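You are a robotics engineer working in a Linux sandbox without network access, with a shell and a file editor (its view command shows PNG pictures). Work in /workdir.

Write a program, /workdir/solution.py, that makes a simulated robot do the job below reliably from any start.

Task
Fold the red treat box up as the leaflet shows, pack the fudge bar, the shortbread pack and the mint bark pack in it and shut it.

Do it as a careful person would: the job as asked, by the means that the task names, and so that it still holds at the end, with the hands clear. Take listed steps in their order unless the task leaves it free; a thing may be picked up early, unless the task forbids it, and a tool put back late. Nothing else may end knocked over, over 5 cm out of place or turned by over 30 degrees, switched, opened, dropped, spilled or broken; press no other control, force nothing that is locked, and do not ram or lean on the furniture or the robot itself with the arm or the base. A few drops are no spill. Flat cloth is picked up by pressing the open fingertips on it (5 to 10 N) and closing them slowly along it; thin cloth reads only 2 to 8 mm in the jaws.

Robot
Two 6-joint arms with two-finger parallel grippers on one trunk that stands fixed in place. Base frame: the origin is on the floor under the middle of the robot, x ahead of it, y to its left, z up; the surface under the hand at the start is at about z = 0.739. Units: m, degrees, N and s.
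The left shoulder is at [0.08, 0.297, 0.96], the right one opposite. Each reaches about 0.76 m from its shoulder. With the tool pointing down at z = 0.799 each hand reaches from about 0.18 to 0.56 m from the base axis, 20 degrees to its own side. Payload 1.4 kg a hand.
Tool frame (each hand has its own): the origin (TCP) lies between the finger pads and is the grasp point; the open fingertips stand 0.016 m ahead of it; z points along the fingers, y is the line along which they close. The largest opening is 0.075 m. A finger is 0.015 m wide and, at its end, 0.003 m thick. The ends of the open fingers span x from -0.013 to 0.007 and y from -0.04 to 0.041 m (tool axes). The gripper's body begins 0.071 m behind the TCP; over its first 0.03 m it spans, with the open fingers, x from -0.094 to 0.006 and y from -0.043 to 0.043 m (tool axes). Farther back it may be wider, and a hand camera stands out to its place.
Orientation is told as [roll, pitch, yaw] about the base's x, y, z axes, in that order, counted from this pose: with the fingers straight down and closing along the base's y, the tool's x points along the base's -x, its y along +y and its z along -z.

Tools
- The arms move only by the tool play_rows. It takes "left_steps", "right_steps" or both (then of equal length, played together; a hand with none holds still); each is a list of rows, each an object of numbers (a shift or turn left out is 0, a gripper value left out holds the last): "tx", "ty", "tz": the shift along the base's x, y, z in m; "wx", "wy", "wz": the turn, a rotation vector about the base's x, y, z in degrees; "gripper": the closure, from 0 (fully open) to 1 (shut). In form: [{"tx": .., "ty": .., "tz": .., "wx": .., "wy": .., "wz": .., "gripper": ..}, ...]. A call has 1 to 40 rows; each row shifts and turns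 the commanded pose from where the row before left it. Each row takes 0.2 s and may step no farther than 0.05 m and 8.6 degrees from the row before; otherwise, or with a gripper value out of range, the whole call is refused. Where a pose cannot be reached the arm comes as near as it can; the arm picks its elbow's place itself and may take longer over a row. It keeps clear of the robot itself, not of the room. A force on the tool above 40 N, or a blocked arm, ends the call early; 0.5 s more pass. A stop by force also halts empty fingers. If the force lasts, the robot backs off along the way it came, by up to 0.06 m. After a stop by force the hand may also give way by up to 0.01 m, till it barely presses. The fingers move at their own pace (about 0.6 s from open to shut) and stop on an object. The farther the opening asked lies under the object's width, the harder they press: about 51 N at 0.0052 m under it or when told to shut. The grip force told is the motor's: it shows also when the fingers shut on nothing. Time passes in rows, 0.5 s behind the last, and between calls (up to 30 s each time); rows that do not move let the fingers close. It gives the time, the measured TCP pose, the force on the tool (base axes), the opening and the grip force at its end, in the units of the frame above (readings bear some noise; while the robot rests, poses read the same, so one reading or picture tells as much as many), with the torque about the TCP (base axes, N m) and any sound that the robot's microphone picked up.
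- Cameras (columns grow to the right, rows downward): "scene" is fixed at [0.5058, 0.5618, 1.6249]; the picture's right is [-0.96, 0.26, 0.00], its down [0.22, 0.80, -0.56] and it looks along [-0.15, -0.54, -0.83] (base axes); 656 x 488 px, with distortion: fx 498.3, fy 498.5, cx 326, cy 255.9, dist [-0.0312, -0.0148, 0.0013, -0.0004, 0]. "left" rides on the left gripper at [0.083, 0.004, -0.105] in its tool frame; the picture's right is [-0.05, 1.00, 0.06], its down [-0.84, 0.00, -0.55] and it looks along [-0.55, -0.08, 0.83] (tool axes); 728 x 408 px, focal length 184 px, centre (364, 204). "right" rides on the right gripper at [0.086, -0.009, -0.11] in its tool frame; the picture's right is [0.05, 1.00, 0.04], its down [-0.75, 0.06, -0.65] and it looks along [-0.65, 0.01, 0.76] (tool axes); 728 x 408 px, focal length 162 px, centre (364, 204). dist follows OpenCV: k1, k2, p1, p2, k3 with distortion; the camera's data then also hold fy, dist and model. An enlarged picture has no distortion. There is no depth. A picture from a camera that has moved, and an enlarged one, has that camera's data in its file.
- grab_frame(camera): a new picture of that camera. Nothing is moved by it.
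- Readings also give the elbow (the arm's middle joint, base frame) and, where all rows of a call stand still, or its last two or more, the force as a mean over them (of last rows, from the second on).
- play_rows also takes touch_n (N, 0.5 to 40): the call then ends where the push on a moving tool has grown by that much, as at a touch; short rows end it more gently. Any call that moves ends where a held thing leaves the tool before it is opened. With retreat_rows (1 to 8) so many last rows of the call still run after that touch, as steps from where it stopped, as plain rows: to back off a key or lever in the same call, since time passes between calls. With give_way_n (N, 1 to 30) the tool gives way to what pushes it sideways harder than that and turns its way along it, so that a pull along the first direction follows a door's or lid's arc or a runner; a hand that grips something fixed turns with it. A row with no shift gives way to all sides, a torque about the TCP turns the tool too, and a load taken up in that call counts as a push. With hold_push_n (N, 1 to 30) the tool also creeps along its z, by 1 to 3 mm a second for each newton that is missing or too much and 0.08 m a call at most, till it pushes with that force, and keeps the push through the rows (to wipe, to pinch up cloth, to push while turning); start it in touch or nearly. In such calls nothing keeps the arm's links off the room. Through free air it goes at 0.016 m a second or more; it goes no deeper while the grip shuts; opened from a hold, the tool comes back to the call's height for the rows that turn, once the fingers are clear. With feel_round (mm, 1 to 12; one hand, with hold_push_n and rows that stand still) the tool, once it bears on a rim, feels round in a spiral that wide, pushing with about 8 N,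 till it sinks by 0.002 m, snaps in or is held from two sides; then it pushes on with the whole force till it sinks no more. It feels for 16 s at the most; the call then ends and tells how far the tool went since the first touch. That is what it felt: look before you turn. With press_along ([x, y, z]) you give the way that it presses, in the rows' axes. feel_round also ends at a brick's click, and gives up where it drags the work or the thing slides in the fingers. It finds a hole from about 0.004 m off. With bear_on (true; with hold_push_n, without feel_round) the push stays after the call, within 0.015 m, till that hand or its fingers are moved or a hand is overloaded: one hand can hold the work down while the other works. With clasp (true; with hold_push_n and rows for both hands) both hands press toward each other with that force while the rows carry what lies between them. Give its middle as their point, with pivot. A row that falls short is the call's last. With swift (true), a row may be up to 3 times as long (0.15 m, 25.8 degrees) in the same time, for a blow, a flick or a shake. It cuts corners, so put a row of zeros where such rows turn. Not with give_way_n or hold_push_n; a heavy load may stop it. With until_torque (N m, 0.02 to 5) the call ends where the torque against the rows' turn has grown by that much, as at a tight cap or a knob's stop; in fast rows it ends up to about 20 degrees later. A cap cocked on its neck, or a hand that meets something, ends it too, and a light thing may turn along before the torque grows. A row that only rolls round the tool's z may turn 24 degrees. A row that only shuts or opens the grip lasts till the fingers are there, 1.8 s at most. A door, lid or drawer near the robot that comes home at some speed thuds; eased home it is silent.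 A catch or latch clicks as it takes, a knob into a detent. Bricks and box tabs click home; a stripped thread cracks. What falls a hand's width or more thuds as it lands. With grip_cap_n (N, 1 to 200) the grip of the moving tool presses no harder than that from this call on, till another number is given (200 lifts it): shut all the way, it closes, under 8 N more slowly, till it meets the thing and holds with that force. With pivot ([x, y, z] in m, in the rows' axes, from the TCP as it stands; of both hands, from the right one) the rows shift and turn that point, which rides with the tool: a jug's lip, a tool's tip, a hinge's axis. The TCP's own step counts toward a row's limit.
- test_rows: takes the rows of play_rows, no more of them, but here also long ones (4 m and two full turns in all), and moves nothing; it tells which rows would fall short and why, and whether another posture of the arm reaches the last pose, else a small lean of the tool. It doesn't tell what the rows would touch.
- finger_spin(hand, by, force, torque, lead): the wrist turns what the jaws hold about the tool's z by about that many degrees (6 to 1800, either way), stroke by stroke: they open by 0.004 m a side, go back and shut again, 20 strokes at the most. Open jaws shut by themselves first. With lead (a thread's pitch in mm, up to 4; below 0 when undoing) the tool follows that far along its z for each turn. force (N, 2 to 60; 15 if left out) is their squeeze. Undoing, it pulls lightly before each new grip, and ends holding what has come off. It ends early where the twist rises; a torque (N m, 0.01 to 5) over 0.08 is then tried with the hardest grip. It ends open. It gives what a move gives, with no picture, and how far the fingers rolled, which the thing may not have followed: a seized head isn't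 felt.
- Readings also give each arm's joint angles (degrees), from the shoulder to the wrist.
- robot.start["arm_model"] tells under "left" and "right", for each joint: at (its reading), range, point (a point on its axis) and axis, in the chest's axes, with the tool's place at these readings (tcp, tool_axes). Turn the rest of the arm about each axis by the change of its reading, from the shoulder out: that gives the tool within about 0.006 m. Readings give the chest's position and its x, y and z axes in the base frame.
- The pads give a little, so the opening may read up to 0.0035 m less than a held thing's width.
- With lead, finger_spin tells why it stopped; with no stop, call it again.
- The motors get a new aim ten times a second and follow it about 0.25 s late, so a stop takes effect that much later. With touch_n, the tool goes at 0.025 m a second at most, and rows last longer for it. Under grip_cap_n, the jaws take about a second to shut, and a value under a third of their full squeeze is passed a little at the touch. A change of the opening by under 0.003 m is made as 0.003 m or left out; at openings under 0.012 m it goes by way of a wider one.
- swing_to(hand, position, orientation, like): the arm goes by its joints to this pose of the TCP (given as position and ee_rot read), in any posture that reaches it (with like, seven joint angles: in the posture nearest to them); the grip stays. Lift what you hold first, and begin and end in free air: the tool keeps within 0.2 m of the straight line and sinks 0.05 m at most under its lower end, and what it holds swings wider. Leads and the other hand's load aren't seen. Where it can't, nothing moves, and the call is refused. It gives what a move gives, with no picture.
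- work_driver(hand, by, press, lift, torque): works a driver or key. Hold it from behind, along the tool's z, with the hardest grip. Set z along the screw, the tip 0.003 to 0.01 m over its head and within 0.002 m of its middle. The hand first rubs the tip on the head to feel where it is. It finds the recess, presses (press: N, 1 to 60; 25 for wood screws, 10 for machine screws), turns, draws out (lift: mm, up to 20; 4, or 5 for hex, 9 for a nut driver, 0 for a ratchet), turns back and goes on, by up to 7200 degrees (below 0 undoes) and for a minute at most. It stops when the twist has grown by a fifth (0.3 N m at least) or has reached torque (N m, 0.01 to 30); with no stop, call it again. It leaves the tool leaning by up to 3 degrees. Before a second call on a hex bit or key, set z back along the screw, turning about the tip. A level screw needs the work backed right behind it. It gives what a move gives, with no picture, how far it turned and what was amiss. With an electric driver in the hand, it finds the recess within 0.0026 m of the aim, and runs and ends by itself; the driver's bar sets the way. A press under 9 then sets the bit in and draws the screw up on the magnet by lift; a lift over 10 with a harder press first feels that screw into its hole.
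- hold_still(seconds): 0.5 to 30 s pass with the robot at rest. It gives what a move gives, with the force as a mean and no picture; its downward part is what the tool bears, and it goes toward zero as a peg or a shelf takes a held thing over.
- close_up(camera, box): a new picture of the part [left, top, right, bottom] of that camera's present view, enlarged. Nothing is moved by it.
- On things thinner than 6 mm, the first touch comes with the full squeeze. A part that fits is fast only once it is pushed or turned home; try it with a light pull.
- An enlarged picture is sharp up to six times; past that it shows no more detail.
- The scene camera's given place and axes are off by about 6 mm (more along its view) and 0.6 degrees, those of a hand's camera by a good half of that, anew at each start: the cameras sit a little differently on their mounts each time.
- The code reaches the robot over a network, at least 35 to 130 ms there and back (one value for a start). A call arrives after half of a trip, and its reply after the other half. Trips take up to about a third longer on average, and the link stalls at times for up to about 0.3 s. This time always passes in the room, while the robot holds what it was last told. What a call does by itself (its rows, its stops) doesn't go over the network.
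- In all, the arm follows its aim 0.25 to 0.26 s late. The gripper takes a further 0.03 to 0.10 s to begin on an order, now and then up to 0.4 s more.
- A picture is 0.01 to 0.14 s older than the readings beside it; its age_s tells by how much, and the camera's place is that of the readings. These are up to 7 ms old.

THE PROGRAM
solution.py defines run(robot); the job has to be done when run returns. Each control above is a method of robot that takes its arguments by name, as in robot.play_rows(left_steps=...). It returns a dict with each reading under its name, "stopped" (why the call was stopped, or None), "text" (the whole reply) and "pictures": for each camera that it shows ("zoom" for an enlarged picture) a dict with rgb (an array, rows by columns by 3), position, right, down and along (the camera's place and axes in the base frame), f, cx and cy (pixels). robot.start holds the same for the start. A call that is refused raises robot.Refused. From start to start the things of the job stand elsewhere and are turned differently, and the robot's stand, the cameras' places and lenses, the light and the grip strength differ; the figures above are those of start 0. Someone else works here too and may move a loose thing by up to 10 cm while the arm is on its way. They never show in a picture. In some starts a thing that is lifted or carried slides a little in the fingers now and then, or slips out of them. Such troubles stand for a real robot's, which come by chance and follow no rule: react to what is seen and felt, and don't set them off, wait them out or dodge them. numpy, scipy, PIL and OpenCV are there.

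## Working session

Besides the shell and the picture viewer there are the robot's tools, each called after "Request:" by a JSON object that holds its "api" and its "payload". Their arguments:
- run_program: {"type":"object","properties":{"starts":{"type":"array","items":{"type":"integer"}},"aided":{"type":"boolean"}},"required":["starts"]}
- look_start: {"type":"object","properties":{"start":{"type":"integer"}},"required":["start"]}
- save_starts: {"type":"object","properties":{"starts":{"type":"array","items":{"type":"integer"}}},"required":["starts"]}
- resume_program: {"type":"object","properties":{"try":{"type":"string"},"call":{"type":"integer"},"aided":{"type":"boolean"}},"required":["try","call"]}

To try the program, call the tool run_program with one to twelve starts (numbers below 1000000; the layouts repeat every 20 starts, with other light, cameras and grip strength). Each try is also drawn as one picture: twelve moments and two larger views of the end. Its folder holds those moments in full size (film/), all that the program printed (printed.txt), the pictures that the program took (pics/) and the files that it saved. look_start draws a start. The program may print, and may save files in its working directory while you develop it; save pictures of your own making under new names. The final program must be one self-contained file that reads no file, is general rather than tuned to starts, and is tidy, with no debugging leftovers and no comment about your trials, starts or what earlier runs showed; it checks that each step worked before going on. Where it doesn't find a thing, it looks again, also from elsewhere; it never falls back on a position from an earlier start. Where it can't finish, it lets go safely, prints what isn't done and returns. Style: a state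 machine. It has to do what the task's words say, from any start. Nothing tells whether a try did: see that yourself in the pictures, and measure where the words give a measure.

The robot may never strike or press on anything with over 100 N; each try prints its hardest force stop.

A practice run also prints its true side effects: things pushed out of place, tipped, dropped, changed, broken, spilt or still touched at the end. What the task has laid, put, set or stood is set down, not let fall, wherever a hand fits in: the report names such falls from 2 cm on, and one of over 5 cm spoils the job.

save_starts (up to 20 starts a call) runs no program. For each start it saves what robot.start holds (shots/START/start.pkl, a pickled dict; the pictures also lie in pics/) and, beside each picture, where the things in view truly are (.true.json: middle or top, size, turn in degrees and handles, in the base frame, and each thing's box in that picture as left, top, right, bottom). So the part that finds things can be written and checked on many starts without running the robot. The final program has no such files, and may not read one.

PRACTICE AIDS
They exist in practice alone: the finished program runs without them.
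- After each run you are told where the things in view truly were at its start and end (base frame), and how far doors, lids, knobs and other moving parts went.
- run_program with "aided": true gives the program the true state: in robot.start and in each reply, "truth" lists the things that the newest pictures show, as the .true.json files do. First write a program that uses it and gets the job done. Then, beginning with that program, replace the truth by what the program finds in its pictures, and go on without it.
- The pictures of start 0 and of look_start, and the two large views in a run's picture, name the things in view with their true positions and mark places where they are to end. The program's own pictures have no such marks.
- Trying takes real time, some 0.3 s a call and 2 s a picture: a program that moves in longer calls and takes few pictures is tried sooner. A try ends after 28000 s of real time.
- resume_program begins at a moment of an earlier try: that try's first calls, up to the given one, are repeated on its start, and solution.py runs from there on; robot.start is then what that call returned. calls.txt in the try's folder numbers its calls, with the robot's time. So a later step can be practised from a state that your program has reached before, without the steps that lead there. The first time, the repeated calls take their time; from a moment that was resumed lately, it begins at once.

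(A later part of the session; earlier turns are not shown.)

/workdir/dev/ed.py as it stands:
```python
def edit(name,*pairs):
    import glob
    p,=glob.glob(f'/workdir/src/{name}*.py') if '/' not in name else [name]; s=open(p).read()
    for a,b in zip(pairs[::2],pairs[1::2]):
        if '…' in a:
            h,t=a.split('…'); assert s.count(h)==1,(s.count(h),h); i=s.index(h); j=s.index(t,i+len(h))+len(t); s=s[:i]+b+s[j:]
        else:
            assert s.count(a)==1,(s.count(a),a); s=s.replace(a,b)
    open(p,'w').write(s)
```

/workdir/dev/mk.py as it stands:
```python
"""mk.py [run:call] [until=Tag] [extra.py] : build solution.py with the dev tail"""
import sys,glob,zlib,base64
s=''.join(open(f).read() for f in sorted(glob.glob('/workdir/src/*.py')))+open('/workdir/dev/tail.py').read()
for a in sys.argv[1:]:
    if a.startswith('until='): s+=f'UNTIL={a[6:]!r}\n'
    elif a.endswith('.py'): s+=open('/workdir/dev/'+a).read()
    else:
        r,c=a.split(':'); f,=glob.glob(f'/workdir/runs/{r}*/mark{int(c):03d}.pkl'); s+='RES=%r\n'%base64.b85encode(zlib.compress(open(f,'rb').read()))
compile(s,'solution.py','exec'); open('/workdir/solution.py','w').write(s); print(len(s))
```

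```bash
cd /workdir && for s in 11 14 15 16 17 18 12; do echo "== $s"; awk '/ACT.*Front/{f=1} /MARK/{if(f)exit} f' runs/088_start$s/out.txt | grep -v look | tail -n +16 | sed -E 's/ [LR]\([^)]*\) e\([^)]*\) F\(-?[0-9]+ -?[0-9]+ / F/; s/^do [0-9]+ //; s/NOTE.*heard: /</; s/B\([^)]*\)//' | cut -c1-60 | tr '\n' ';' | cut -c1-900; echo; done
```

```text
== 11
F8) o26/0 top=26;F1) o8/50 top=57 inner=123;F1) o11/7;F7) o10/5;F8) o8/38;F2) o8/38;F2) o12/0 inner=120;F18) o12/0 top=69 inner=107;F18) o8/50;F1) o8/50;F1) o11/0;F28) o12/0;F28) o9/50;F0) o9/50;F0) o12/0;<click, click'];F27) o12/1 top=87 inner=94;F27) o9/50 top=90 inner=90;F-1) o9/50 ;F-3) o24/0;

== 14
F2) o8/53 top=72 inner=108;<click, click'];F2) o13/1 top=80 inner=99;F7) o12/0;F8) o9/54;F0) o9/54;F-2) o24/0;

== 15
F0) o8/55 top=74 inner=106;F1) o13/0 top=76 inner=103;<click, click'];F5) o13/1 top=80 inner=98;F7) o9/55;F-1) o9/55;F-3) o24/0;

== 16
F8) o24/2 top=32 inner=126;F1) o8/54 top=56 inner=123;F2) o12/0 inner=120;F8) o12/0;F7) o8/56;F1) o8/56;F3) o13/0;F20) o12/8 side+=88 top=70 inner=107;F19) o9/56;F1) o9/56;F0) o12/0 inner=109;F28) o12/0;F29) o9/56;F2) o9/56;F-1) o12/0;<click, click'];F28) o12/1 top=90 inner=91;F29) o9/56;F-2) o9/56;F-4) o24/0;

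== 17
F0) o8/54  inner=104 top=76;F0) o12/0;<click, click'];F6) o12/0 inner=98 top=81;F6) o8/54;F-2) o8/54;F-4) o24/0;

== 18
F6) o8/43 inner=124 top=54 side-=87;F4) o11/6;F9) o11/5 inner=122;F12) o8/43 top=57;F4) o8/43;F3) o10/6;F18) o13/1 inner=108 top=69;F17) o8/60 top=72;F1) o8/60;F1) o13/1;<click, click'];F28) o13/1 inner=91 top=90;F28) o9/60;F-3) o9/60;F-3) o24/0;

== 12
F1) o8/60 inner=110 top=70 front=90;F-1) o12/0;F6) o12/0;F7) o8/60;F1) o8/60;F1) o12/0 inner=106 top=73;<click, click'];F17) o12/1 inner=97 top=82;F17) o8/60;F-1) o8/60;F-4) o24/0;
```

```bash
cd /workdir && cat > dev/t.py <<'E'
from ed import edit
edit('i',"            if bench.rig.clicks >= clicks + 2:","            if press >= 25 and bench.rig.clicks >= clicks + 2:",
"does the Roll, and presses till it hears both tabs click.","does the Roll and presses the wall top flat, till both tabs click.")
E
dev/py dev/t.py; ls runs/088_start15/mark3*; python3 dev/mk.py 088_start15:390 until=Ear
```

```text
runs/088_start15/mark319.pkl
runs/088_start15/mark342.pkl
runs/088_start15/mark364.pkl
runs/088_start15/mark390.pkl
192146
```

Request:
{"api": "resume_program", "payload": {"try": "088_start15", "call": 390, "aided": true}}

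```text
start 15: the program ran to its end; ended at 764 s after 47 calls; force stops 0; side effects: none; picture: runs/090_start15/film.png
truly, at the start (base frame, m): red treat box middle [0.356, -0.129, 0.739], turned 15.0 degrees; fudge bar middle [0.393, 0.325, 0.749], turned -75.0 degrees; red treat box inside top [0.356, -0.127, 0.741], turned 15.0 degrees; shortbread pack middle [0.212, -0.542, 0.749], turned 167.0 degrees; mint bark pack middle [0.544, 0.26, 0.749], turned -123.0 degrees; red treat box left side middle [0.249, -0.158, 0.739], turned to 0.0 degrees (shut 90.0, open 0.0); red treat box left front ear middle [0.28, -0.271, 0.739], turned to -0.0 degrees (shut 90.0, open 0.0); red treat box lid middle [0.297, 0.091, 0.739], turned to 0.0 degrees (shut 90.0, open 0.0); red treat box left lid wing middle [0.199, 0.068, 0.739], turned to 0.0 degrees (shut 90.0, open 0.0); red treat box front wall middle [0.386, -0.241, 0.739], turned to -0.0 degrees (shut 90.0, open 0.0); red treat box lid flap middle [0.27, 0.194, 0.739], turned to 0.0 degrees (shut 90.0, open 0.0); red treat box wall top middle [0.394, -0.268, 0.739], turned to -0.0 degrees (shut 90.0, open 0.0); red treat box left back ear middle [0.219, -0.046, 0.739], turned to 0.0 degrees (shut 90.0, open 0.0); red treat box back wall middle [0.326, -0.016, 0.739], turned to -0.0 degrees (shut 90.0, open 0.0); red treat box inner wall middle [0.401, -0.294, 0.739], turned to 0.0 degrees (shut 90.0, open 0.0); red treat box right lid wing middle [0.394, 0.12, 0.739], turned to 0.0 degrees (shut 90.0, open 0.0)
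truly, at the end (base frame, m): red treat box middle [0.397, -0.007, 0.739], turned 0.0 degrees; fudge bar middle [0.365, 0.455, 0.749], turned -154.0 degrees; red treat box inside top [0.397, -0.006, 0.741], turned 0.0 degrees; shortbread pack middle [0.212, -0.542, 0.749], turned 167.0 degrees; mint bark pack middle [0.515, 0.435, 0.749], turned -164.0 degrees; red treat box wall top middle [0.397, -0.096, 0.789], turned to 88.6 degrees (shut 90.0, open 0.0); red treat box left front ear middle [0.339, -0.095, 0.764], turned to 89.6 degrees (shut 90.0, open 0.0); red treat box front wall middle [0.397, -0.099, 0.764], turned to 89.4 degrees (shut 90.0, open 0.0); red treat box inner wall middle [0.397, -0.092, 0.764], turned to 90.6 degrees (shut 90.0, open 0.0); red treat box right front ear middle [0.454, -0.096, 0.764], turned to 89.6 degrees (shut 90.0, open 0.0); red treat box left side middle [0.311, -0.007, 0.764], turned to 89.5 degrees (shut 90.0, open 0.0); red treat box right side middle [0.484, -0.008, 0.764], turned to 89.2 degrees (shut 90.0, open 0.0); red treat box left back ear middle [0.305, 0.108, 0.764], turned to -13.0 degrees (shut 90.0, open 0.0); red treat box back wall middle [0.398, 0.109, 0.739], turned to 0.0 degrees (shut 90.0, open 0.0); red treat box right back ear middle [0.492, 0.107, 0.764], turned to -15.6 degrees (shut 90.0, open 0.0); treat box leaflet middle [0.688, -0.057, 0.871], turned -88.0 degrees
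truly, parts that move: red treat box left side turns from 90 (shut) to 0 (open) degrees: 0 at the start, 0 to 150 on the way, 89.5 at the end; red treat box left front ear turns from 90 (shut) to 0 (open) degrees: -0 at the start, -33.9 to 169.1 on the way, 89.6 at the end; red treat box lid turns from 90 (shut) to 0 (open) degrees: 0 at the start, -0.1 to 0.1 on the way, -0 at the end; red treat box left lid wing turns from 90 (shut) to 0 (open) degrees: 0 at the start, 0 to 0 on the way, 0 at the end; red treat box front wall turns from 90 (shut) to 0 (open) degrees: -0 at the start, -0.1 to 90.5 on the way, 89.4 at the end; red treat box lid flap turns from 90 (shut) to 0 (open) degrees: 0 at the start, 0 to 0 on the way, 0 at the end; red treat box wall top turns from 90 (shut) to 0 (open) degrees: -0 at the start, -0 to 95.7 on the way, 88.6 at the end; red treat box left back ear turns from 90 (shut) to 0 (open) degrees: 0 at the start, -34.4 to 0.1 on the way, -13 at the end
```

```bash
cd /workdir && grep -v look runs/090_start15/out.txt | tail -n 18 | sed -E 's/ [LR]\([^)]*\) e\([^)]*\)//; s/^do [0-9]+ //' | cut -c1-60 | tr '\n' ';'; echo; grep -v 'play_rows$\|swing_to$\|close_up$\|grab_frame$' runs/089_start47/calls.txt | cut -c1-150 | head -20; for s in 088_start11 088_start14 088_start18 086_start2 086_start4 086_start6 086_start9 086_start13; do echo == $s; grep -B7 -A6 'Setback' runs/$s/out.txt | grep -v '  look' | cut -c1-190; done
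```

```text
F(-7 -3 6) o35/1 top=94 side+=90;F(-8 -2 6) o25/2 inner=64 fe+=90;F(9 6 1) o8/55 inner=110 top=70;F(5 4 1) o11/9;F(6 4 6) o11/8;F(4 2 8) o9/54 inner=104 top=76;F(2 3 0) o9/55;F(5 3 0) o12/0;NOTE ['heard: click, click'];F(2 3 17) o12/1 inner=97 top=82;F(0 2 16) o9/56;F(-3 2 0) o9/55;F(-3 0 -1) o12/0;F(-4 0 27) o12/0 inner=90 top=90;F(-3 2 27) o9/55;F(-2 2 -1) o9/56;F(-1 1 -4) o24/0;MARK 437 Ear:be+;
== 088_start11
MARK 655 SetAside:fb
ACT 655 t1204 SetAside:fb L(155 328 92)z(52 46 -72)x(-54 -48 -69)-8
pack 661 fb 0.97 (630 130 65) err (2 0 -179) true (635 124 -117)
do 664 L(244 182 2) e(-2 2 -2) F(-2 0 -2) o72/0
do 665 L(242 183 7) e(-4 3 2) F(13 -7 -1) o42/7
do 666 L(238 183 58) e(-7 3 -22) F(-2 1 -2) o41/6
NOTE ['stopped in row 11 (left hand): the held thing left the tool; the commanded pose is now the measured one']
PRINT Setback in act: a hand fell short of its path.
look 676 slr 0.85 (400 -35 1) flap~53/59* 0s
pack 676 fb 0.83 (659 256 48) err (3 -1 -180) true (665 250 -132)
ACT 676 t1242 SetAside:fb L(136 322 92)z(47 51 -72)x(-49 -53 -69)-4
pack 682 fb 0.97 (659 256 49) err (3 -1 -179) true (665 250 -132)
do 685 L(268 288 2) e(0 -1 -3) F(12 -5 -2) o66/0
do 686 L(266 289 2) e(-2 0 -3) F(9 -3 0) o41/7
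== 088_start14
MARK 160 SetAside:mbp
ACT 160 t247 SetAside:mbp R(-381 340 92)z(0 0 -100)x(-48 88 0)-1
pack 166 mbp 0.97 (350 -270 63) err (8 -1 1) true (344 -282 62)
do 169 R(-272 308 1) e(0 1 -2) F(-1 -2 -3) o66/0
do 170 R(-271 310 1) e(1 3 -2) F(-1 -1 0) o40/4
NOTE ['stopped in row 8 (right hand): the held thing left the tool; the commanded pose is now the measured one']
do 171 R(-272 309 76) e(0 0 0) F(1 1 0) o15/0
PRINT Setback in act: a hand fell short of its path.
look 184 slr 0.95 (465 125 122) 0s
pack 184 mbp 0.82 (353 -283 63) err (-5 -2 0) true (354 -285 63)
ACT 184 t300 SetAside:mbp R(-383 340 92)z(0 0 -100)x(-52 86 0)-1
pack 190 mbp 0.99 (359 -275 64) err (5 -3 1) true (354 -285 63)
do 191 R(-283 301 4) e(0 -1 1) F(-1 0 3) o63/0
do 192 R(-282 301 3) e(1 -1 0) F(-1 0 2) o39/5
== 088_start18
look 153 sl 0.90 (412 20 -177) side+~87/86 fe+~-10/-12* be+~-10/-12 0s
RE SetAside:mbp Drag:_(395 10 180) 11s
MARK 153 SetAside:mbp
ACT 153 t234 SetAside:mbp L(6 -301 92)z(0 0 -100)x(99 -16 0)-0
pack 157 mbp 0.81 (354 261 173) err (-2 -2 179) true (357 264 -6)
do 159 L(44 -244 3) e(-1 0 0) F(5 -1 0) o64/0
do 160 L(43 -243 3) e(-2 1 0) F(4 -1 0)
PRINT Setback in act: the mint bark pack is not in the jaws.
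look 169 slr 0.86 (413 18 -177) 0s
pack 169 mbp 0.52 (444 275 171) err (-11 4 178) true (454 273 -6)
ACT 169 t271 SetAside:mbp L(8 -303 92)z(0 0 -100)x(98 -20 0)-1
pack 175 mbp 0.83 (450 269 173) err (-4 -1 180) true (454 273 -6)
do 177 L(-50 -249 2) e(0 0 -1) F(4 0 -1) o64/0
do 178 L(-50 -250 2) e(-1 -1 -1) F(1 0 0) o38/7
== 086_start2
MARK 590 Pack:mbp
ACT 590 t1064 Pack:mbp R(0 58 92)z(-17 3 -98)x(97 -16 -17)-0
pack 594 mbp 0.78 (476 -403 167) err (4 -2 -1) true (486 -405 167)
do 597 R(-115 446 3) e(-1 -1 0) F(1 -1 1) o65/0 back=37
do 598 R(-115 446 3) e(-1 0 0) F(1 0 0) o36/9
do 599 R(-111 445 73) e(2 -2 -5) F(1 0 -4) o36/9
NOTE ['heard: thud', 'stopped in row 15 (right hand): the held thing left the tool; the commanded pose is now the measured one']
PRINT Setback in act: a hand fell short of its path.
look 613 slr 0.91 (394 52 176) flap~62/57 0s
pack 613 mbp 0.48 -
look 620 slr 0.88 (391 53 177) lid~0/8 flap~62/57 wing-~96/91 0s
pack 620 mbp 0.84 (535 -190 162) err (4 4 1) true (547 -191 160)
why [('left', '(-158 234 75)', '(0 20 11 20 20)', '(-20 200 -16 491 127)'), ('right', '(-158 234 10)', '(2 2 0 2 2)', '(27 252 -14 612 45)')]
RE SetAside:mbp 0s
== 086_start4
== 086_start6
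do 557 R(21 321 65) e(-3 -1 -2) F(2 -1 -3) flap=56
look 559 sr 0.92 (366 81 176) flap~60/56 0s
MARK 559 Lift:_
ACT 559 t971 Lift:_ R(82 252 133)z(0 0 -100)x(0 100 0)0 L(0 -52 2)z(0 0 -100)x(87 -50 0)-0
look 565 sl 0.94 (366 82 176) 0s
NOTE ['stopped in row 10 (left hand): the force on the tool passed its limit at 40 N (the readings are from after the stop); the commanded pose is now the me']
do 566 L(4 -51 1) e(0 0 0) F(0 0 1)
PRINT Setback in act: a hand fell short of its path.
look 572 sr 0.91 (367 85 176) back~0/-0? 0s
ACT 572 t989 Lift:_ R(82 252 133)z(0 0 -100)x(0 100 0)-2 L(0 -52 2)z(0 0 -100)x(100 0 0)-0
look 576 sl 0.92 (367 85 176) 0s
do 577 L(2 -53 0) e(2 -1 -2) F(-1 2 21) B(373 80 175)
look 581 sr 0.88 (367 85 176) 0s
do 584 R(81 267 23) e(-1 -2 -1) F(-2 -1 -2) o23/0
--
MARK 612 Pack:mbp
ACT 612 t1069 Pack:mbp R(0 58 92)z(-45 -22 -87)x(78 38 -50)-2
pack 616 mbp 0.82 (644 -355 24) err (-14 5 1) true (660 -362 22)
do 619 R(-314 417 5) e(-1 0 1) F(17 -2 1) o63/0 back=37
do 620 R(-314 417 4) e(-1 0 0) F(6 -2 2) o37/6
NOTE ['stopped in row 8 (right hand): the held thing left the tool; the commanded pose is now the measured one']
do 621 R(-312 416 76) e(0 0 0) F(0 0 -1) o15/0
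PRINT Setback in act: a hand fell short of its path.
look 634 slr 0.88 (367 84 176) flap~61/56 0s
pack 634 mbp 0.69 (629 -350 21) err (-9 3 0) true (641 -356 21)
ACT 634 t1101 Pack:mbp R(0 58 92)z(-45 -22 -87)x(78 38 -50)-2
pack 640 mbp 0.78 (627 -350 21) err (-11 4 0) true (641 -356 21)
do 643 R(-296 410 4) e(1 -2 0) F(13 -2 0) o64/0
do 644 R(-297 410 7) e(0 -2 3) F(9 -1 1) o37/4
== 086_start9
== 086_start13
```

```bash
cd /workdir && python3 dev/final.py && cp solution.py dev/sol_091.py
```

```text
unused ['_']
undefined {'crease', 'u'}
124792 2568 long 0
```

Request:
{"api": "run_program", "payload": {"starts": [40,41,42,43,44,45,46,48,49,59], "aided": false}}

```text
start 40: the program ran to its end; ended at 1379 s after 781 calls; force stops 0; side effects: none; picture: runs/091_start40/film.png
truly, at the start (base frame, m): red treat box middle [0.432, 0.033, 0.74], turned 143.0 degrees; fudge bar middle [0.417, 0.298, 0.749], turned -160.0 degrees; red treat box inside top [0.431, 0.032, 0.742], turned 143.0 degrees; shortbread pack middle [0.589, 0.283, 0.749], turned 120.0 degrees; mint bark pack middle [0.274, -0.37, 0.749], turned -85.0 degrees; red treat box lid middle [0.295, -0.148, 0.74], turned to 0.0 degrees (shut 90.0, open 0.0); red treat box back wall middle [0.362, -0.06, 0.74], turned to -0.0 degrees (shut 90.0, open 0.0); red treat box left lid wing middle [0.373, -0.212, 0.74], turned to 0.0 degrees (shut 90.0, open 0.0); red treat box right lid wing middle [0.212, -0.09, 0.74], turned to 0.0 degrees (shut 90.0, open 0.0); red treat box lid flap middle [0.23, -0.233, 0.74], turned to 0.0 degrees (shut 90.0, open 0.0); red treat box right front ear middle [0.414, 0.194, 0.74], turned to -0.0 degrees (shut 90.0, open 0.0); red treat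 box left back ear middle [0.45, -0.126, 0.74], turned to 0.0 degrees (shut 90.0, open 0.0); red treat box right back ear middle [0.273, 0.008, 0.74], turned to 0.0 degrees (shut 90.0, open 0.0); red treat box right side middle [0.343, 0.1, 0.74], turned to 0.0 degrees (shut 90.0, open 0.0); red treat box front wall middle [0.502, 0.126, 0.74], turned to -0.0 degrees (shut 90.0, open 0.0); red treat box wall top middle [0.519, 0.148, 0.74], turned to -0.0 degrees (shut 90.0, open 0.0)
truly, at the end (base frame, m): red treat box middle [0.389, 0.066, 0.74], turned 178.0 degrees; green cup middle [0.346, -0.603, 0.821], turned -110.0 degrees
truly, parts that move: red treat box lid turns from 90 (shut) to 0 (open) degrees: 0 at the start, -1.2 to 94.6 on the way, 94.6 at the end; red treat box back wall turns from 90 (shut) to 0 (open) degrees: -0 at the start, -0.1 to 90.5 on the way, 87.6 at the end; red treat box left lid wing turns from 90 (shut) to 0 (open) degrees: 0 at the start, 0 to 168.2 on the way, 93 at the end; red treat box right lid wing turns from 90 (shut) to 0 (open) degrees: 0 at the start, 0 to 164 on the way, 89.6 at the end; red treat box lid flap turns from 90 (shut) to 0 (open) degrees: 0 at the start, 0 to 108.3 on the way, 85.1 at the end; red treat box right front ear turns from 90 (shut) to 0 (open) degrees: -0 at the start, -29.9 to 167.4 on the way, 89.6 at the end; red treat box left back ear turns from 90 (shut) to 0 (open) degrees: 0 at the start, -33.4 to 160.5 on the way, 90 at the end; red treat box right back ear turns from 90 (shut) to 0 (open) degrees: 0 at the start, -30.3 to 163 on the way, 89.5 at the end
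Setback: a hand fell short of its path.
The box is folded, packed and shut.

start 41: the program ran to its end; ended at 1360 s after 753 calls; force stops 0; side effects: none; picture: runs/091_start41/film.png
truly, at the start (base frame, m): red treat box middle [0.365, 0.037, 0.74], turned -179.0 degrees; fudge bar middle [0.206, 0.441, 0.749], turned -117.0 degrees; red treat box inside top [0.365, 0.035, 0.742], turned -179.0 degrees; shortbread pack middle [0.525, 0.138, 0.748], turned -92.0 degrees; mint bark pack middle [0.586, -0.322, 0.748], turned 9.0 degrees; red treat box wall top middle [0.363, 0.181, 0.74], turned to -0.0 degrees (shut 90.0, open 0.0); red treat box inner wall middle [0.362, 0.208, 0.74], turned to 0.0 degrees (shut 90.0, open 0.0); red treat box back wall middle [0.366, -0.08, 0.74], turned to -0.0 degrees (shut 90.0, open 0.0); red treat box front wall middle [0.363, 0.153, 0.74], turned to -0.0 degrees (shut 90.0, open 0.0); red treat box right back ear middle [0.255, -0.081, 0.74], turned to 0.0 degrees (shut 90.0, open 0.0); red treat box right front ear middle [0.252, 0.153, 0.74], turned to -0.0 degrees (shut 90.0, open 0.0); red treat box lid middle [0.368, -0.191, 0.74], turned to 0.0 degrees (shut 90.0, open 0.0); red treat box right side middle [0.253, 0.035, 0.74], turned to 0.0 degrees (shut 90.0, open 0.0); red treat box left front ear middle [0.474, 0.156, 0.74], turned to -0.0 degrees (shut 90.0, open 0.0); red treat box right lid wing middle [0.267, -0.195, 0.74], turned to 0.0 degrees (shut 90.0, open 0.0); red treat box left back ear middle [0.477, -0.077, 0.74], turned to 0.0 degrees (shut 90.0, open 0.0)
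truly, at the end (base frame, m): red treat box middle [0.375, 0.065, 0.74], turned 177.0 degrees; red treat box wall top middle [0.38, 0.153, 0.789], turned to 86.3 degrees (shut 90.0, open 0.0); red treat box right front ear middle [0.323, 0.156, 0.765], turned to 89.6 degrees (shut 90.0, open 0.0); red treat box front wall middle [0.38, 0.156, 0.765], turned to 89.4 degrees (shut 90.0, open 0.0); red treat box inner wall middle [0.38, 0.149, 0.766], turned to 92.9 degrees (shut 90.0, open 0.0); red treat box lid flap middle [0.38, 0.145, 0.763], turned to 85.1 degrees (shut 90.0, open 0.0)
truly, parts that move: red treat box wall top turns from 90 (shut) to 0 (open) degrees: -0 at the start, -0 to 90.2 on the way, 86.3 at the end; red treat box inner wall turns from 90 (shut) to 0 (open) degrees: 0 at the start, -0.2 to 121.6 on the way, 92.9 at the end; red treat box back wall turns from 90 (shut) to 0 (open) degrees: -0 at the start, -0.1 to 90.5 on the way, 87.6 at the end; red treat box front wall turns from 90 (shut) to 0 (open) degrees: -0 at the start, -0.1 to 90.6 on the way, 89.4 at the end; red treat box right back ear turns from 90 (shut) to 0 (open) degrees: 0 at the start, -32.1 to 161.4 on the way, 89.5 at the end; red treat box right front ear turns from 90 (shut) to 0 (open) degrees: -0 at the start, -31.6 to 167.4 on the way, 89.6 at the end; red treat box lid turns from 90 (shut) to 0 (open) degrees: 0 at the start, -1.3 to 94.6 on the way, 94.6 at the end; red treat box right side turns from 90 (shut) to 0 (open) degrees: 0 at the start, 0 to 149.7 on the way, 89.6 at the end
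The box is folded, packed and shut.

start 42: the program ran to its end; ended at 1227 s after 706 calls; force stops 0; side effects: none; picture: runs/091_start42/film.png
truly, at the start (base frame, m): red treat box middle [0.376, 0.206, 0.74], turned 174.0 degrees; fudge bar middle [0.338, 0.698, 0.749], turned -114.0 degrees; red treat box inside top [0.375, 0.204, 0.742], turned 174.0 degrees; shortbread pack middle [0.401, 0.523, 0.748], turned -37.0 degrees; mint bark pack middle [0.435, -0.249, 0.748], turned 144.0 degrees; red treat box right lid wing middle [0.251, -0.013, 0.74], turned to 0.0 degrees (shut 90.0, open 0.0); red treat box right back ear middle [0.253, 0.103, 0.74], turned to 0.0 degrees (shut 90.0, open 0.0); red treat box lid middle [0.352, -0.02, 0.74], turned to 0.0 degrees (shut 90.0, open 0.0); flour canister middle [0.133, 0.689, 0.8], turned -11.0 degrees; red treat box back wall middle [0.364, 0.09, 0.74], turned to -0.0 degrees (shut 90.0, open 0.0); red treat box lid flap middle [0.341, -0.126, 0.74], turned to 0.0 degrees (shut 90.0, open 0.0); red treat box left lid wing middle [0.452, -0.034, 0.74], turned to 0.0 degrees (shut 90.0, open 0.0); red treat box right side middle [0.265, 0.218, 0.74], turned to 0.0 degrees (shut 90.0, open 0.0); red treat box left back ear middle [0.474, 0.079, 0.74], turned to 0.0 degrees (shut 90.0, open 0.0); red treat box right front ear middle [0.277, 0.334, 0.74], turned to -0.0 degrees (shut 90.0, open 0.0); red treat box left side middle [0.486, 0.194, 0.74], turned to 0.0 degrees (shut 90.0, open 0.0)
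truly, at the end (base frame, m): red treat box middle [0.393, 0.061, 0.74], turned 175.0 degrees; fudge bar middle [0.399, 0.103, 0.752], turned 174.0 degrees; shortbread pack middle [0.39, 0.052, 0.751], turned -5.0 degrees; mint bark pack middle [0.386, 0.001, 0.751], turned 174.0 degrees; flour canister middle [0.133, 0.689, 0.8], turned -11.0 degrees
truly, parts that move: red treat box right lid wing turns from 90 (shut) to 0 (open) degrees: 0 at the start, 0 to 166 on the way, 89.8 at the end; red treat box right back ear turns from 90 (shut) to 0 (open) degrees: 0 at the start, -33.1 to 165.1 on the way, 89.5 at the end; red treat box lid turns from 90 (shut) to 0 (open) degrees: 0 at the start, -1.3 to 94.6 on the way, 94.6 at the end; red treat box back wall turns from 90 (shut) to 0 (open) degrees: -0 at the start, -0.2 to 90.5 on the way, 87.6 at the end; red treat box lid flap turns from 90 (shut) to 0 (open) degrees: 0 at the start, 0 to 109.1 on the way, 85.1 at the end; red treat box left lid wing turns from 90 (shut) to 0 (open) degrees: 0 at the start, 0 to 165.6 on the way, 88.2 at the end; red treat box right side turns from 90 (shut) to 0 (open) degrees: 0 at the start, 0 to 150 on the way, 89.6 at the end; red treat box left back ear turns from 90 (shut) to 0 (open) degrees: 0 at the start, -29.7 to 164.8 on the way, 89.5 at the end
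The box is folded, packed and shut.

start 43: the program ran to its end; ended at 1461 s after 806 calls; force stops 0; side effects: none; picture: runs/091_start43/film.png
truly, at the start (base frame, m): red treat box middle [0.46, 0.337, 0.745], turned 158.0 degrees; fudge bar middle [0.641, -0.07, 0.754], turned -170.0 degrees; red treat box inside top [0.459, 0.335, 0.746], turned 158.0 degrees; shortbread pack middle [0.577, 0.656, 0.753], turned 27.0 degrees; mint bark pack middle [0.356, 0.597, 0.753], turned 179.0 degrees; red treat box lid flap middle [0.337, 0.026, 0.745], turned to 0.0 degrees (shut 90.0, open 0.0); red treat box right lid wing middle [0.281, 0.16, 0.745], turned to 0.0 degrees (shut 90.0, open 0.0); red treat box lid middle [0.376, 0.125, 0.745], turned to 0.0 degrees (shut 90.0, open 0.0); red treat box right side middle [0.357, 0.378, 0.745], turned to 0.0 degrees (shut 90.0, open 0.0); red treat box right front ear middle [0.4, 0.487, 0.745], turned to -0.0 degrees (shut 90.0, open 0.0); red treat box right back ear middle [0.314, 0.27, 0.745], turned to 0.0 degrees (shut 90.0, open 0.0); red treat box left lid wing middle [0.469, 0.085, 0.745], turned to 0.0 degrees (shut 90.0, open 0.0); red treat box back wall middle [0.417, 0.229, 0.745], turned to -0.0 degrees (shut 90.0, open 0.0); red treat box front wall middle [0.503, 0.445, 0.745], turned to -0.0 degrees (shut 90.0, open 0.0); red treat box wall top middle [0.513, 0.471, 0.745], turned to -0.0 degrees (shut 90.0, open 0.0); red treat box inner wall middle [0.523, 0.496, 0.745], turned to 0.0 degrees (shut 90.0, open 0.0)
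truly, at the end (base frame, m): red treat box middle [0.396, 0.076, 0.745], turned 179.0 degrees; fudge bar middle [0.403, 0.12, 0.757], turned -1.0 degrees; shortbread pack middle [0.405, 0.067, 0.756], turned -2.0 degrees; mint bark pack middle [0.397, 0.016, 0.756], turned 179.0 degrees
truly, parts that move: red treat box lid flap turns from 90 (shut) to 0 (open) degrees: 0 at the start, 0 to 108.5 on the way, 85.1 at the end; red treat box right lid wing turns from 90 (shut) to 0 (open) degrees: 0 at the start, 0 to 164.2 on the way, 89.3 at the end; red treat box lid turns from 90 (shut) to 0 (open) degrees: 0 at the start, -1.3 to 94.6 on the way, 94.6 at the end; red treat box right side turns from 90 (shut) to 0 (open) degrees: 0 at the start, 0 to 149.1 on the way, 89.6 at the end; red treat box right front ear turns from 90 (shut) to 0 (open) degrees: -0 at the start, -29.6 to 167.6 on the way, 89.6 at the end; red treat box right back ear turns from 90 (shut) to 0 (open) degrees: 0 at the start, -30 to 169 on the way, 89.6 at the end; red treat box left lid wing turns from 90 (shut) to 0 (open) degrees: 0 at the start, 0 to 163.7 on the way, 92.2 at the end; red treat box back wall turns from 90 (shut) to 0 (open) degrees: -0 at the start, -0.2 to 90.5 on the way, 87.6 at the end
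The box is folded, packed and shut.

start 44: the program ran to its end; ended at 1333 s after 726 calls; force stops 0; side effects: none; picture: runs/091_start44/film.png
truly, at the start (base frame, m): red treat box middle [0.259, 0.23, 0.734], turned -177.0 degrees; fudge bar middle [0.383, -0.27, 0.743], turned -125.0 degrees; red treat box inside top [0.26, 0.229, 0.735], turned -177.0 degrees; shortbread pack middle [0.332, 0.585, 0.742], turned 92.0 degrees; mint bark pack middle [0.232, 0.583, 0.742], turned -10.0 degrees; red treat box wall top middle [0.251, 0.374, 0.734], turned to -0.0 degrees (shut 90.0, open 0.0); red treat box lid middle [0.273, 0.003, 0.734], turned to 0.0 degrees (shut 90.0, open 0.0); red treat box inner wall middle [0.249, 0.402, 0.734], turned to 0.0 degrees (shut 90.0, open 0.0); red treat box front wall middle [0.253, 0.346, 0.734], turned to -0.0 degrees (shut 90.0, open 0.0); red treat box back wall middle [0.266, 0.114, 0.734], turned to -0.0 degrees (shut 90.0, open 0.0); red treat box right lid wing middle [0.172, -0.006, 0.734], turned to 0.0 degrees (shut 90.0, open 0.0); red treat box left lid wing middle [0.374, 0.006, 0.734], turned to 0.0 degrees (shut 90.0, open 0.0); red treat box left front ear middle [0.363, 0.354, 0.734], turned to -0.0 degrees (shut 90.0, open 0.0); red treat box lid flap middle [0.28, -0.103, 0.734], turned to 0.0 degrees (shut 90.0, open 0.0); red treat box right front ear middle [0.142, 0.341, 0.734], turned to -0.0 degrees (shut 90.0, open 0.0); red treat box right back ear middle [0.156, 0.108, 0.734], turned to 0.0 degrees (shut 90.0, open 0.0)
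truly, at the end (base frame, m): red treat box middle [0.389, 0.057, 0.734], turned 179.0 degrees; fudge bar middle [0.387, 0.098, 0.746], turned 180.0 degrees; shortbread pack middle [0.388, 0.046, 0.745], turned -1.0 degrees; mint bark pack middle [0.389, -0.002, 0.745], turned -1.0 degrees
truly, parts that move: red treat box wall top turns from 90 (shut) to 0 (open) degrees: -0 at the start, -0 to 96.2 on the way, 88.9 at the end; red treat box lid turns from 90 (shut) to 0 (open) degrees: 0 at the start, -1.1 to 94.6 on the way, 94.6 at the end; red treat box inner wall turns from 90 (shut) to 0 (open) degrees: 0 at the start, -0.1 to 110 on the way, 90.3 at the end; red treat box front wall turns from 90 (shut) to 0 (open) degrees: -0 at the start, -0.1 to 90.5 on the way, 89.4 at the end; red treat box back wall turns from 90 (shut) to 0 (open) degrees: -0 at the start, -0.1 to 90.5 on the way, 87.6 at the end; red treat box right lid wing turns from 90 (shut) to 0 (open) degrees: 0 at the start, 0 to 167 on the way, 89.7 at the end; red treat box left lid wing turns from 90 (shut) to 0 (open) degrees: 0 at the start, 0 to 161.6 on the way, 89.2 at the end; red treat box left front ear turns from 90 (shut) to 0 (open) degrees: -0 at the start, -44.5 to 157.4 on the way, 89.6 at the end
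The box is folded, packed and shut.

start 45: the program ran to its end; ended at 1172 s after 673 calls; force stops 0; side effects: none; picture: runs/091_start45/film.png
truly, at the start (base frame, m): red treat box middle [0.342, -0.081, 0.738], turned -24.0 degrees; fudge bar middle [0.31, -0.481, 0.747], turned -73.0 degrees; red treat box inside top [0.343, -0.08, 0.739], turned -24.0 degrees; shortbread pack middle [0.531, 0.285, 0.747], turned -159.0 degrees; mint bark pack middle [0.309, 0.314, 0.747], turned 44.0 degrees; red treat box left back ear middle [0.288, 0.07, 0.738], turned to 0.0 degrees (shut 90.0, open 0.0); red treat box left lid wing middle [0.344, 0.17, 0.738], turned to 0.0 degrees (shut 90.0, open 0.0); red treat box front wall middle [0.294, -0.187, 0.738], turned to -0.0 degrees (shut 90.0, open 0.0); red treat box right side middle [0.443, -0.127, 0.738], turned to 0.0 degrees (shut 90.0, open 0.0); red treat box right front ear middle [0.395, -0.234, 0.738], turned to -0.0 degrees (shut 90.0, open 0.0); red treat box wall top middle [0.283, -0.213, 0.738], turned to -0.0 degrees (shut 90.0, open 0.0); red treat box back wall middle [0.39, 0.025, 0.738], turned to -0.0 degrees (shut 90.0, open 0.0); red treat box lid middle [0.435, 0.126, 0.738], turned to 0.0 degrees (shut 90.0, open 0.0); red treat box inner wall middle [0.272, -0.238, 0.738], turned to 0.0 degrees (shut 90.0, open 0.0); red treat box left side middle [0.241, -0.036, 0.738], turned to 0.0 degrees (shut 90.0, open 0.0); red treat box left front ear middle [0.193, -0.143, 0.738], turned to -0.0 degrees (shut 90.0, open 0.0)
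truly, at the end (base frame, m): red treat box middle [0.384, -0.053, 0.738], turned -1.0 degrees; flour canister middle [0.213, -0.654, 0.797], turned 11.0 degrees; spray bottle middle [0.42, -0.69, 0.871], turned 110.0 degrees
truly, parts that move: red treat box left back ear turns from 90 (shut) to 0 (open) degrees: 0 at the start, -48 to 167.7 on the way, 89.5 at the end; red treat box left lid wing turns from 90 (shut) to 0 (open) degrees: 0 at the start, 0 to 166 on the way, 90 at the end; red treat box front wall turns from 90 (shut) to 0 (open) degrees: -0 at the start, -0 to 90.5 on the way, 89.4 at the end; red treat box right side turns from 90 (shut) to 0 (open) degrees: 0 at the start, 0 to 149.8 on the way, 89.6 at the end; red treat box right front ear turns from 90 (shut) to 0 (open) degrees: -0 at the start, -32.2 to 165 on the way, 89.6 at the end; red treat box wall top turns from 90 (shut) to 0 (open) degrees: -0 at the start, -0 to 95.7 on the way, 88.8 at the end; red treat box back wall turns from 90 (shut) to 0 (open) degrees: -0 at the start, -0.1 to 90.5 on the way, 87.6 at the end; red treat box lid turns from 90 (shut) to 0 (open) degrees: 0 at the start, -1.3 to 94.6 on the way, 94.6 at the end
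The box is folded, packed and shut.

start 46: the program ran to its end; ended at 1386 s after 780 calls; force stops 1, the hardest at 40 N; side effects: none; picture: runs/091_start46/film.png
truly, at the start (base frame, m): red treat box middle [0.436, 0.048, 0.738], turned -172.0 degrees; fudge bar middle [0.561, 0.334, 0.746], turned 70.0 degrees; red treat box inside top [0.437, 0.046, 0.739], turned -172.0 degrees; shortbread pack middle [0.259, 0.422, 0.747], turned 155.0 degrees; mint bark pack middle [0.66, -0.362, 0.747], turned 22.0 degrees; red treat box right back ear middle [0.342, -0.082, 0.738], turned to 0.0 degrees (shut 90.0, open 0.0); red treat box right side middle [0.326, 0.033, 0.738], turned to 0.0 degrees (shut 90.0, open 0.0); red treat box right front ear middle [0.31, 0.149, 0.738], turned to -0.0 degrees (shut 90.0, open 0.0); red treat box inner wall middle [0.413, 0.218, 0.738], turned to 0.0 degrees (shut 90.0, open 0.0); red treat box wall top middle [0.417, 0.191, 0.738], turned to -0.0 degrees (shut 90.0, open 0.0); red treat box right lid wing middle [0.367, -0.194, 0.738], turned to 0.0 degrees (shut 90.0, open 0.0); red treat box front wall middle [0.421, 0.163, 0.738], turned to -0.0 degrees (shut 90.0, open 0.0); red treat box back wall middle [0.452, -0.067, 0.738], turned to -0.0 degrees (shut 90.0, open 0.0); red treat box lid middle [0.467, -0.177, 0.738], turned to 0.0 degrees (shut 90.0, open 0.0); red treat box left front ear middle [0.53, 0.179, 0.738], turned to -0.0 degrees (shut 90.0, open 0.0); red treat box left back ear middle [0.562, -0.052, 0.738], turned to 0.0 degrees (shut 90.0, open 0.0)
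truly, at the end (base frame, m): red treat box middle [0.404, 0.041, 0.738], turned 178.0 degrees; fudge bar middle [0.4, 0.082, 0.749], turned 177.0 degrees; powdered sugar canister middle [0.571, 0.58, 0.837], turned 78.0 degrees
truly, parts that move: red treat box right back ear turns from 90 (shut) to 0 (open) degrees: 0 at the start, -43.6 to 164.3 on the way, 89.5 at the end; red treat box right side turns from 90 (shut) to 0 (open) degrees: 0 at the start, 0 to 152.7 on the way, 89.6 at the end; red treat box right front ear turns from 90 (shut) to 0 (open) degrees: -0 at the start, -43.2 to 166.4 on the way, 89.6 at the end; red treat box inner wall turns from 90 (shut) to 0 (open) degrees: 0 at the start, 0 to 109.1 on the way, 90 at the end; red treat box wall top turns from 90 (shut) to 0 (open) degrees: -0 at the start, -0 to 97.8 on the way, 89.1 at the end; red treat box right lid wing turns from 90 (shut) to 0 (open) degrees: 0 at the start, 0 to 160.5 on the way, 89.4 at the end; red treat box front wall turns from 90 (shut) to 0 (open) degrees: -0 at the start, -0.1 to 90.5 on the way, 89.4 at the end; red treat box back wall turns from 90 (shut) to 0 (open) degrees: -0 at the start, -0.3 to 90.5 on the way, 87.6 at the end
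Setback: a hand fell short of its path.
The box is folded, packed and shut.

start 48: the program ran to its end; ended at 1352 s after 748 calls; force stops 0; side effects: treat box hangs over the edge; picture: runs/091_start48/film.png
truly, at the start (base frame, m): red treat box middle [0.336, 0.338, 0.749], turned 1.0 degrees; fudge bar middle [0.088, 0.683, 0.758], turned -60.0 degrees; red treat box inside top [0.336, 0.34, 0.751], turned 1.0 degrees; shortbread pack middle [0.704, -0.086, 0.758], turned 37.0 degrees; mint bark pack middle [0.372, 0.757, 0.758], turned 93.0 degrees; red treat box left lid wing middle [0.233, 0.568, 0.749], turned to 0.0 degrees (shut 90.0, open 0.0); red treat box inner wall middle [0.338, 0.167, 0.749], turned to 0.0 degrees (shut 90.0, open 0.0); red treat box left back ear middle [0.224, 0.453, 0.749], turned to 0.0 degrees (shut 90.0, open 0.0); red treat box wall top middle [0.337, 0.194, 0.749], turned to -0.0 degrees (shut 90.0, open 0.0); red treat box left front ear middle [0.226, 0.22, 0.749], turned to -0.0 degrees (shut 90.0, open 0.0); red treat box front wall middle [0.337, 0.222, 0.749], turned to -0.0 degrees (shut 90.0, open 0.0); red treat box lid middle [0.334, 0.566, 0.749], turned to 0.0 degrees (shut 90.0, open 0.0); red treat box back wall middle [0.335, 0.455, 0.749], turned to -0.0 degrees (shut 90.0, open 0.0); red treat box lid flap middle [0.333, 0.672, 0.749], turned to 0.0 degrees (shut 90.0, open 0.0); red treat box left side middle [0.225, 0.337, 0.749], turned to 0.0 degrees (shut 90.0, open 0.0); red treat box right front ear middle [0.448, 0.222, 0.749], turned to -0.0 degrees (shut 90.0, open 0.0)
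truly, at the end (base frame, m): red treat box inside top [0.427, 0.036, 0.751], turned 0.0 degrees
truly, parts that move: red treat box left lid wing turns from 90 (shut) to 0 (open) degrees: 0 at the start, 0 to 166.1 on the way, 90.2 at the end; red treat box inner wall turns from 90 (shut) to 0 (open) degrees: 0 at the start, 0 to 125.6 on the way, 92.4 at the end; red treat box left back ear turns from 90 (shut) to 0 (open) degrees: 0 at the start, -37.1 to 163.4 on the way, 89.6 at the end; red treat box wall top turns from 90 (shut) to 0 (open) degrees: -0 at the start, -0 to 89.1 on the way, 86.7 at the end; red treat box left front ear turns from 90 (shut) to 0 (open) degrees: -0 at the start, -36.6 to 172 on the way, 89.6 at the end; red treat box front wall turns from 90 (shut) to 0 (open) degrees: -0 at the start, -0.1 to 90.6 on the way, 89.4 at the end; red treat box lid turns from 90 (shut) to 0 (open) degrees: 0 at the start, -1.5 to 94.6 on the way, 94.6 at the end; red treat box back wall turns from 90 (shut) to 0 (open) degrees: -0 at the start, -0.2 to 90.5 on the way, 87.6 at the end
The box is folded, packed and shut.

start 49: the program ran to its end; ended at 680 s after 430 calls; force stops 0; side effects: treat box hangs over the edge; picture: runs/091_start49/film.png
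truly, at the start (base frame, m): red treat box middle [0.438, 0.17, 0.735], turned -140.0 degrees; fudge bar middle [0.628, 0.537, 0.743], turned -41.0 degrees; red treat box inside top [0.439, 0.169, 0.737], turned -140.0 degrees; shortbread pack middle [0.409, 0.458, 0.744], turned -118.0 degrees; mint bark pack middle [0.588, -0.238, 0.744], turned -121.0 degrees; red treat box right side middle [0.353, 0.099, 0.735], turned to 0.0 degrees (shut 90.0, open 0.0); red treat box inner wall middle [0.329, 0.302, 0.735], turned to 0.0 degrees (shut 90.0, open 0.0); red treat box wall top middle [0.346, 0.281, 0.735], turned to -0.0 degrees (shut 90.0, open 0.0); red treat box right back ear middle [0.427, 0.01, 0.735], turned to 0.0 degrees (shut 90.0, open 0.0); red treat box front wall middle [0.364, 0.26, 0.735], turned to -0.0 degrees (shut 90.0, open 0.0); red treat box right front ear middle [0.278, 0.189, 0.735], turned to -0.0 degrees (shut 90.0, open 0.0); red treat box left front ear middle [0.449, 0.331, 0.735], turned to -0.0 degrees (shut 90.0, open 0.0); red treat box right lid wing middle [0.508, -0.072, 0.735], turned to 0.0 degrees (shut 90.0, open 0.0); red treat box back wall middle [0.513, 0.081, 0.735], turned to -0.0 degrees (shut 90.0, open 0.0); red treat box left side middle [0.524, 0.241, 0.735], turned to 0.0 degrees (shut 90.0, open 0.0); red treat box lid middle [0.584, -0.005, 0.735], turned to 0.0 degrees (shut 90.0, open 0.0)
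truly, at the end (base frame, m): red treat box middle [0.382, 0.056, 0.736], turned 177.0 degrees; fudge bar middle [0.628, 0.537, 0.743], turned -41.0 degrees; red treat box inside top [0.382, 0.054, 0.737], turned 177.0 degrees; shortbread pack middle [0.409, 0.458, 0.744], turned -118.0 degrees; mint bark pack middle [0.529, -0.383, 0.744], turned 171.0 degrees; red treat box right front ear middle [0.293, 0.177, 0.759], turned to -11.6 degrees (shut 90.0, open 0.0); red treat box inner wall middle [0.39, 0.227, 0.736], turned to 0.0 degrees (shut 90.0, open 0.0); red treat box wall top middle [0.388, 0.2, 0.736], turned to 0.0 degrees (shut 90.0, open 0.0); red treat box front wall middle [0.387, 0.172, 0.736], turned to -0.0 degrees (shut 90.0, open 0.0); red treat box lid flap middle [0.368, -0.278, 0.736], turned to 0.0 degrees (shut 90.0, open 0.0); red treat box left front ear middle [0.482, 0.168, 0.76], turned to -14.1 degrees (shut 90.0, open 0.0)
truly, parts that move: red treat box right side turns from 90 (shut) to 0 (open) degrees: 0 at the start, 0 to 150 on the way, 85.4 at the end; red treat box inner wall turns from 90 (shut) to 0 (open) degrees: 0 at the start, 0 to 0.1 on the way, 0 at the end; red treat box wall top turns from 90 (shut) to 0 (open) degrees: -0 at the start, -0 to 0.1 on the way, 0 at the end; red treat box right back ear turns from 90 (shut) to 0 (open) degrees: 0 at the start, -32.8 to 0 on the way, -11.9 at the end; red treat box front wall turns from 90 (shut) to 0 (open) degrees: -0 at the start, -0 to 0.6 on the way, -0 at the end; red treat box right front ear turns from 90 (shut) to 0 (open) degrees: -0 at the start, -32.4 to -0 on the way, -11.6 at the end; red treat box left front ear turns from 90 (shut) to 0 (open) degrees: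 -0 at the start, -36.3 to -0 on the way, -14.1 at the end; red treat box right lid wing turns from 90 (shut) to 0 (open) degrees: 0 at the start, 0 to 0 on the way, 0 at the end
Setback: the box cannot be made out.
Setback: the box cannot be made out.
Setback: the box cannot be made out.
Setback: the right hand has no free way.
Setback: the right hand has no free way.
Setback: the right hand has no free way.
Setback: the right hand has no free way.
Setback: the box cannot be made out.
Not done: fold a front ear in; fold a front ear in; ease the inner wall off the table; raise the front wall and roll the inner wall over; fold a back ear in; fold a back ear in; fold a lid wing up; fold a lid wing up; fold the lid flap up; crease the back wall; raise the back wall; pack the mint bark pack; pack the shortbread pack; pack the fudge bar; shut the lid.

start 59: the program ran to its end; ended at 1341 s after 732 calls; force stops 1, the hardest at 40 N; side effects: none; picture: runs/091_start59/film.png
truly, at the start (base frame, m): red treat box middle [0.467, -0.215, 0.736], turned -15.0 degrees; fudge bar middle [0.341, 0.299, 0.745], turned -21.0 degrees; red treat box inside top [0.467, -0.213, 0.738], turned -15.0 degrees; shortbread pack middle [0.548, 0.251, 0.745], turned -60.0 degrees; mint bark pack middle [0.514, -0.472, 0.745], turned 100.0 degrees; red treat box left side middle [0.359, -0.187, 0.736], turned to 0.0 degrees (shut 90.0, open 0.0); red treat box left back ear middle [0.388, -0.075, 0.736], turned to 0.0 degrees (shut 90.0, open 0.0); red treat box left lid wing middle [0.427, 0.034, 0.736], turned to 0.0 degrees (shut 90.0, open 0.0); red treat box left front ear middle [0.33, -0.3, 0.736], turned to -0.0 degrees (shut 90.0, open 0.0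); red treat box back wall middle [0.496, -0.102, 0.736], turned to -0.0 degrees (shut 90.0, open 0.0); red treat box front wall middle [0.437, -0.327, 0.736], turned to -0.0 degrees (shut 90.0, open 0.0); red treat box wall top middle [0.43, -0.354, 0.736], turned to -0.0 degrees (shut 90.0, open 0.0); red treat box lid middle [0.524, 0.005, 0.736], turned to 0.0 degrees (shut 90.0, open 0.0); red treat box inner wall middle [0.423, -0.381, 0.736], turned to 0.0 degrees (shut 90.0, open 0.0); red treat box lid flap middle [0.551, 0.108, 0.736], turned to 0.0 degrees (shut 90.0, open 0.0); red treat box right side middle [0.574, -0.243, 0.736], turned to 0.0 degrees (shut 90.0, open 0.0)
truly, at the end (base frame, m): red treat box middle [0.399, -0.076, 0.736], turned 1.0 degrees; red treat box inside top [0.399, -0.074, 0.738], turned 1.0 degrees; pan spray can middle [0.338, 0.445, 0.831], turned -124.0 degrees; spray bottle middle [0.6, 0.427, 0.87], turned -90.0 degrees
truly, parts that move: red treat box left side turns from 90 (shut) to 0 (open) degrees: 0 at the start, 0 to 153.2 on the way, 89.6 at the end; red treat box left back ear turns from 90 (shut) to 0 (open) degrees: 0 at the start, -45 to 166.5 on the way, 89.5 at the end; red treat box left lid wing turns from 90 (shut) to 0 (open) degrees: 0 at the start, 0 to 160.1 on the way, 89.9 at the end; red treat box left front ear turns from 90 (shut) to 0 (open) degrees: -0 at the start, -44.7 to 164.6 on the way, 89.6 at the end; red treat box back wall turns from 90 (shut) to 0 (open) degrees: -0 at the start, -0.2 to 90.5 on the way, 87.6 at the end; red treat box front wall turns from 90 (shut) to 0 (open) degrees: -0 at the start, -0.1 to 90.6 on the way, 89.4 at the end; red treat box wall top turns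 from 90 (shut) to 0 (open) degrees: -0 at the start, -0 to 90 on the way, 87.7 at the end; red treat box lid turns from 90 (shut) to 0 (open) degrees: 0 at the start, -1.3 to 94.6 on the way, 94.6 at the end
Setback: a hand fell short of its path.
The box is folded, packed and shut.
```

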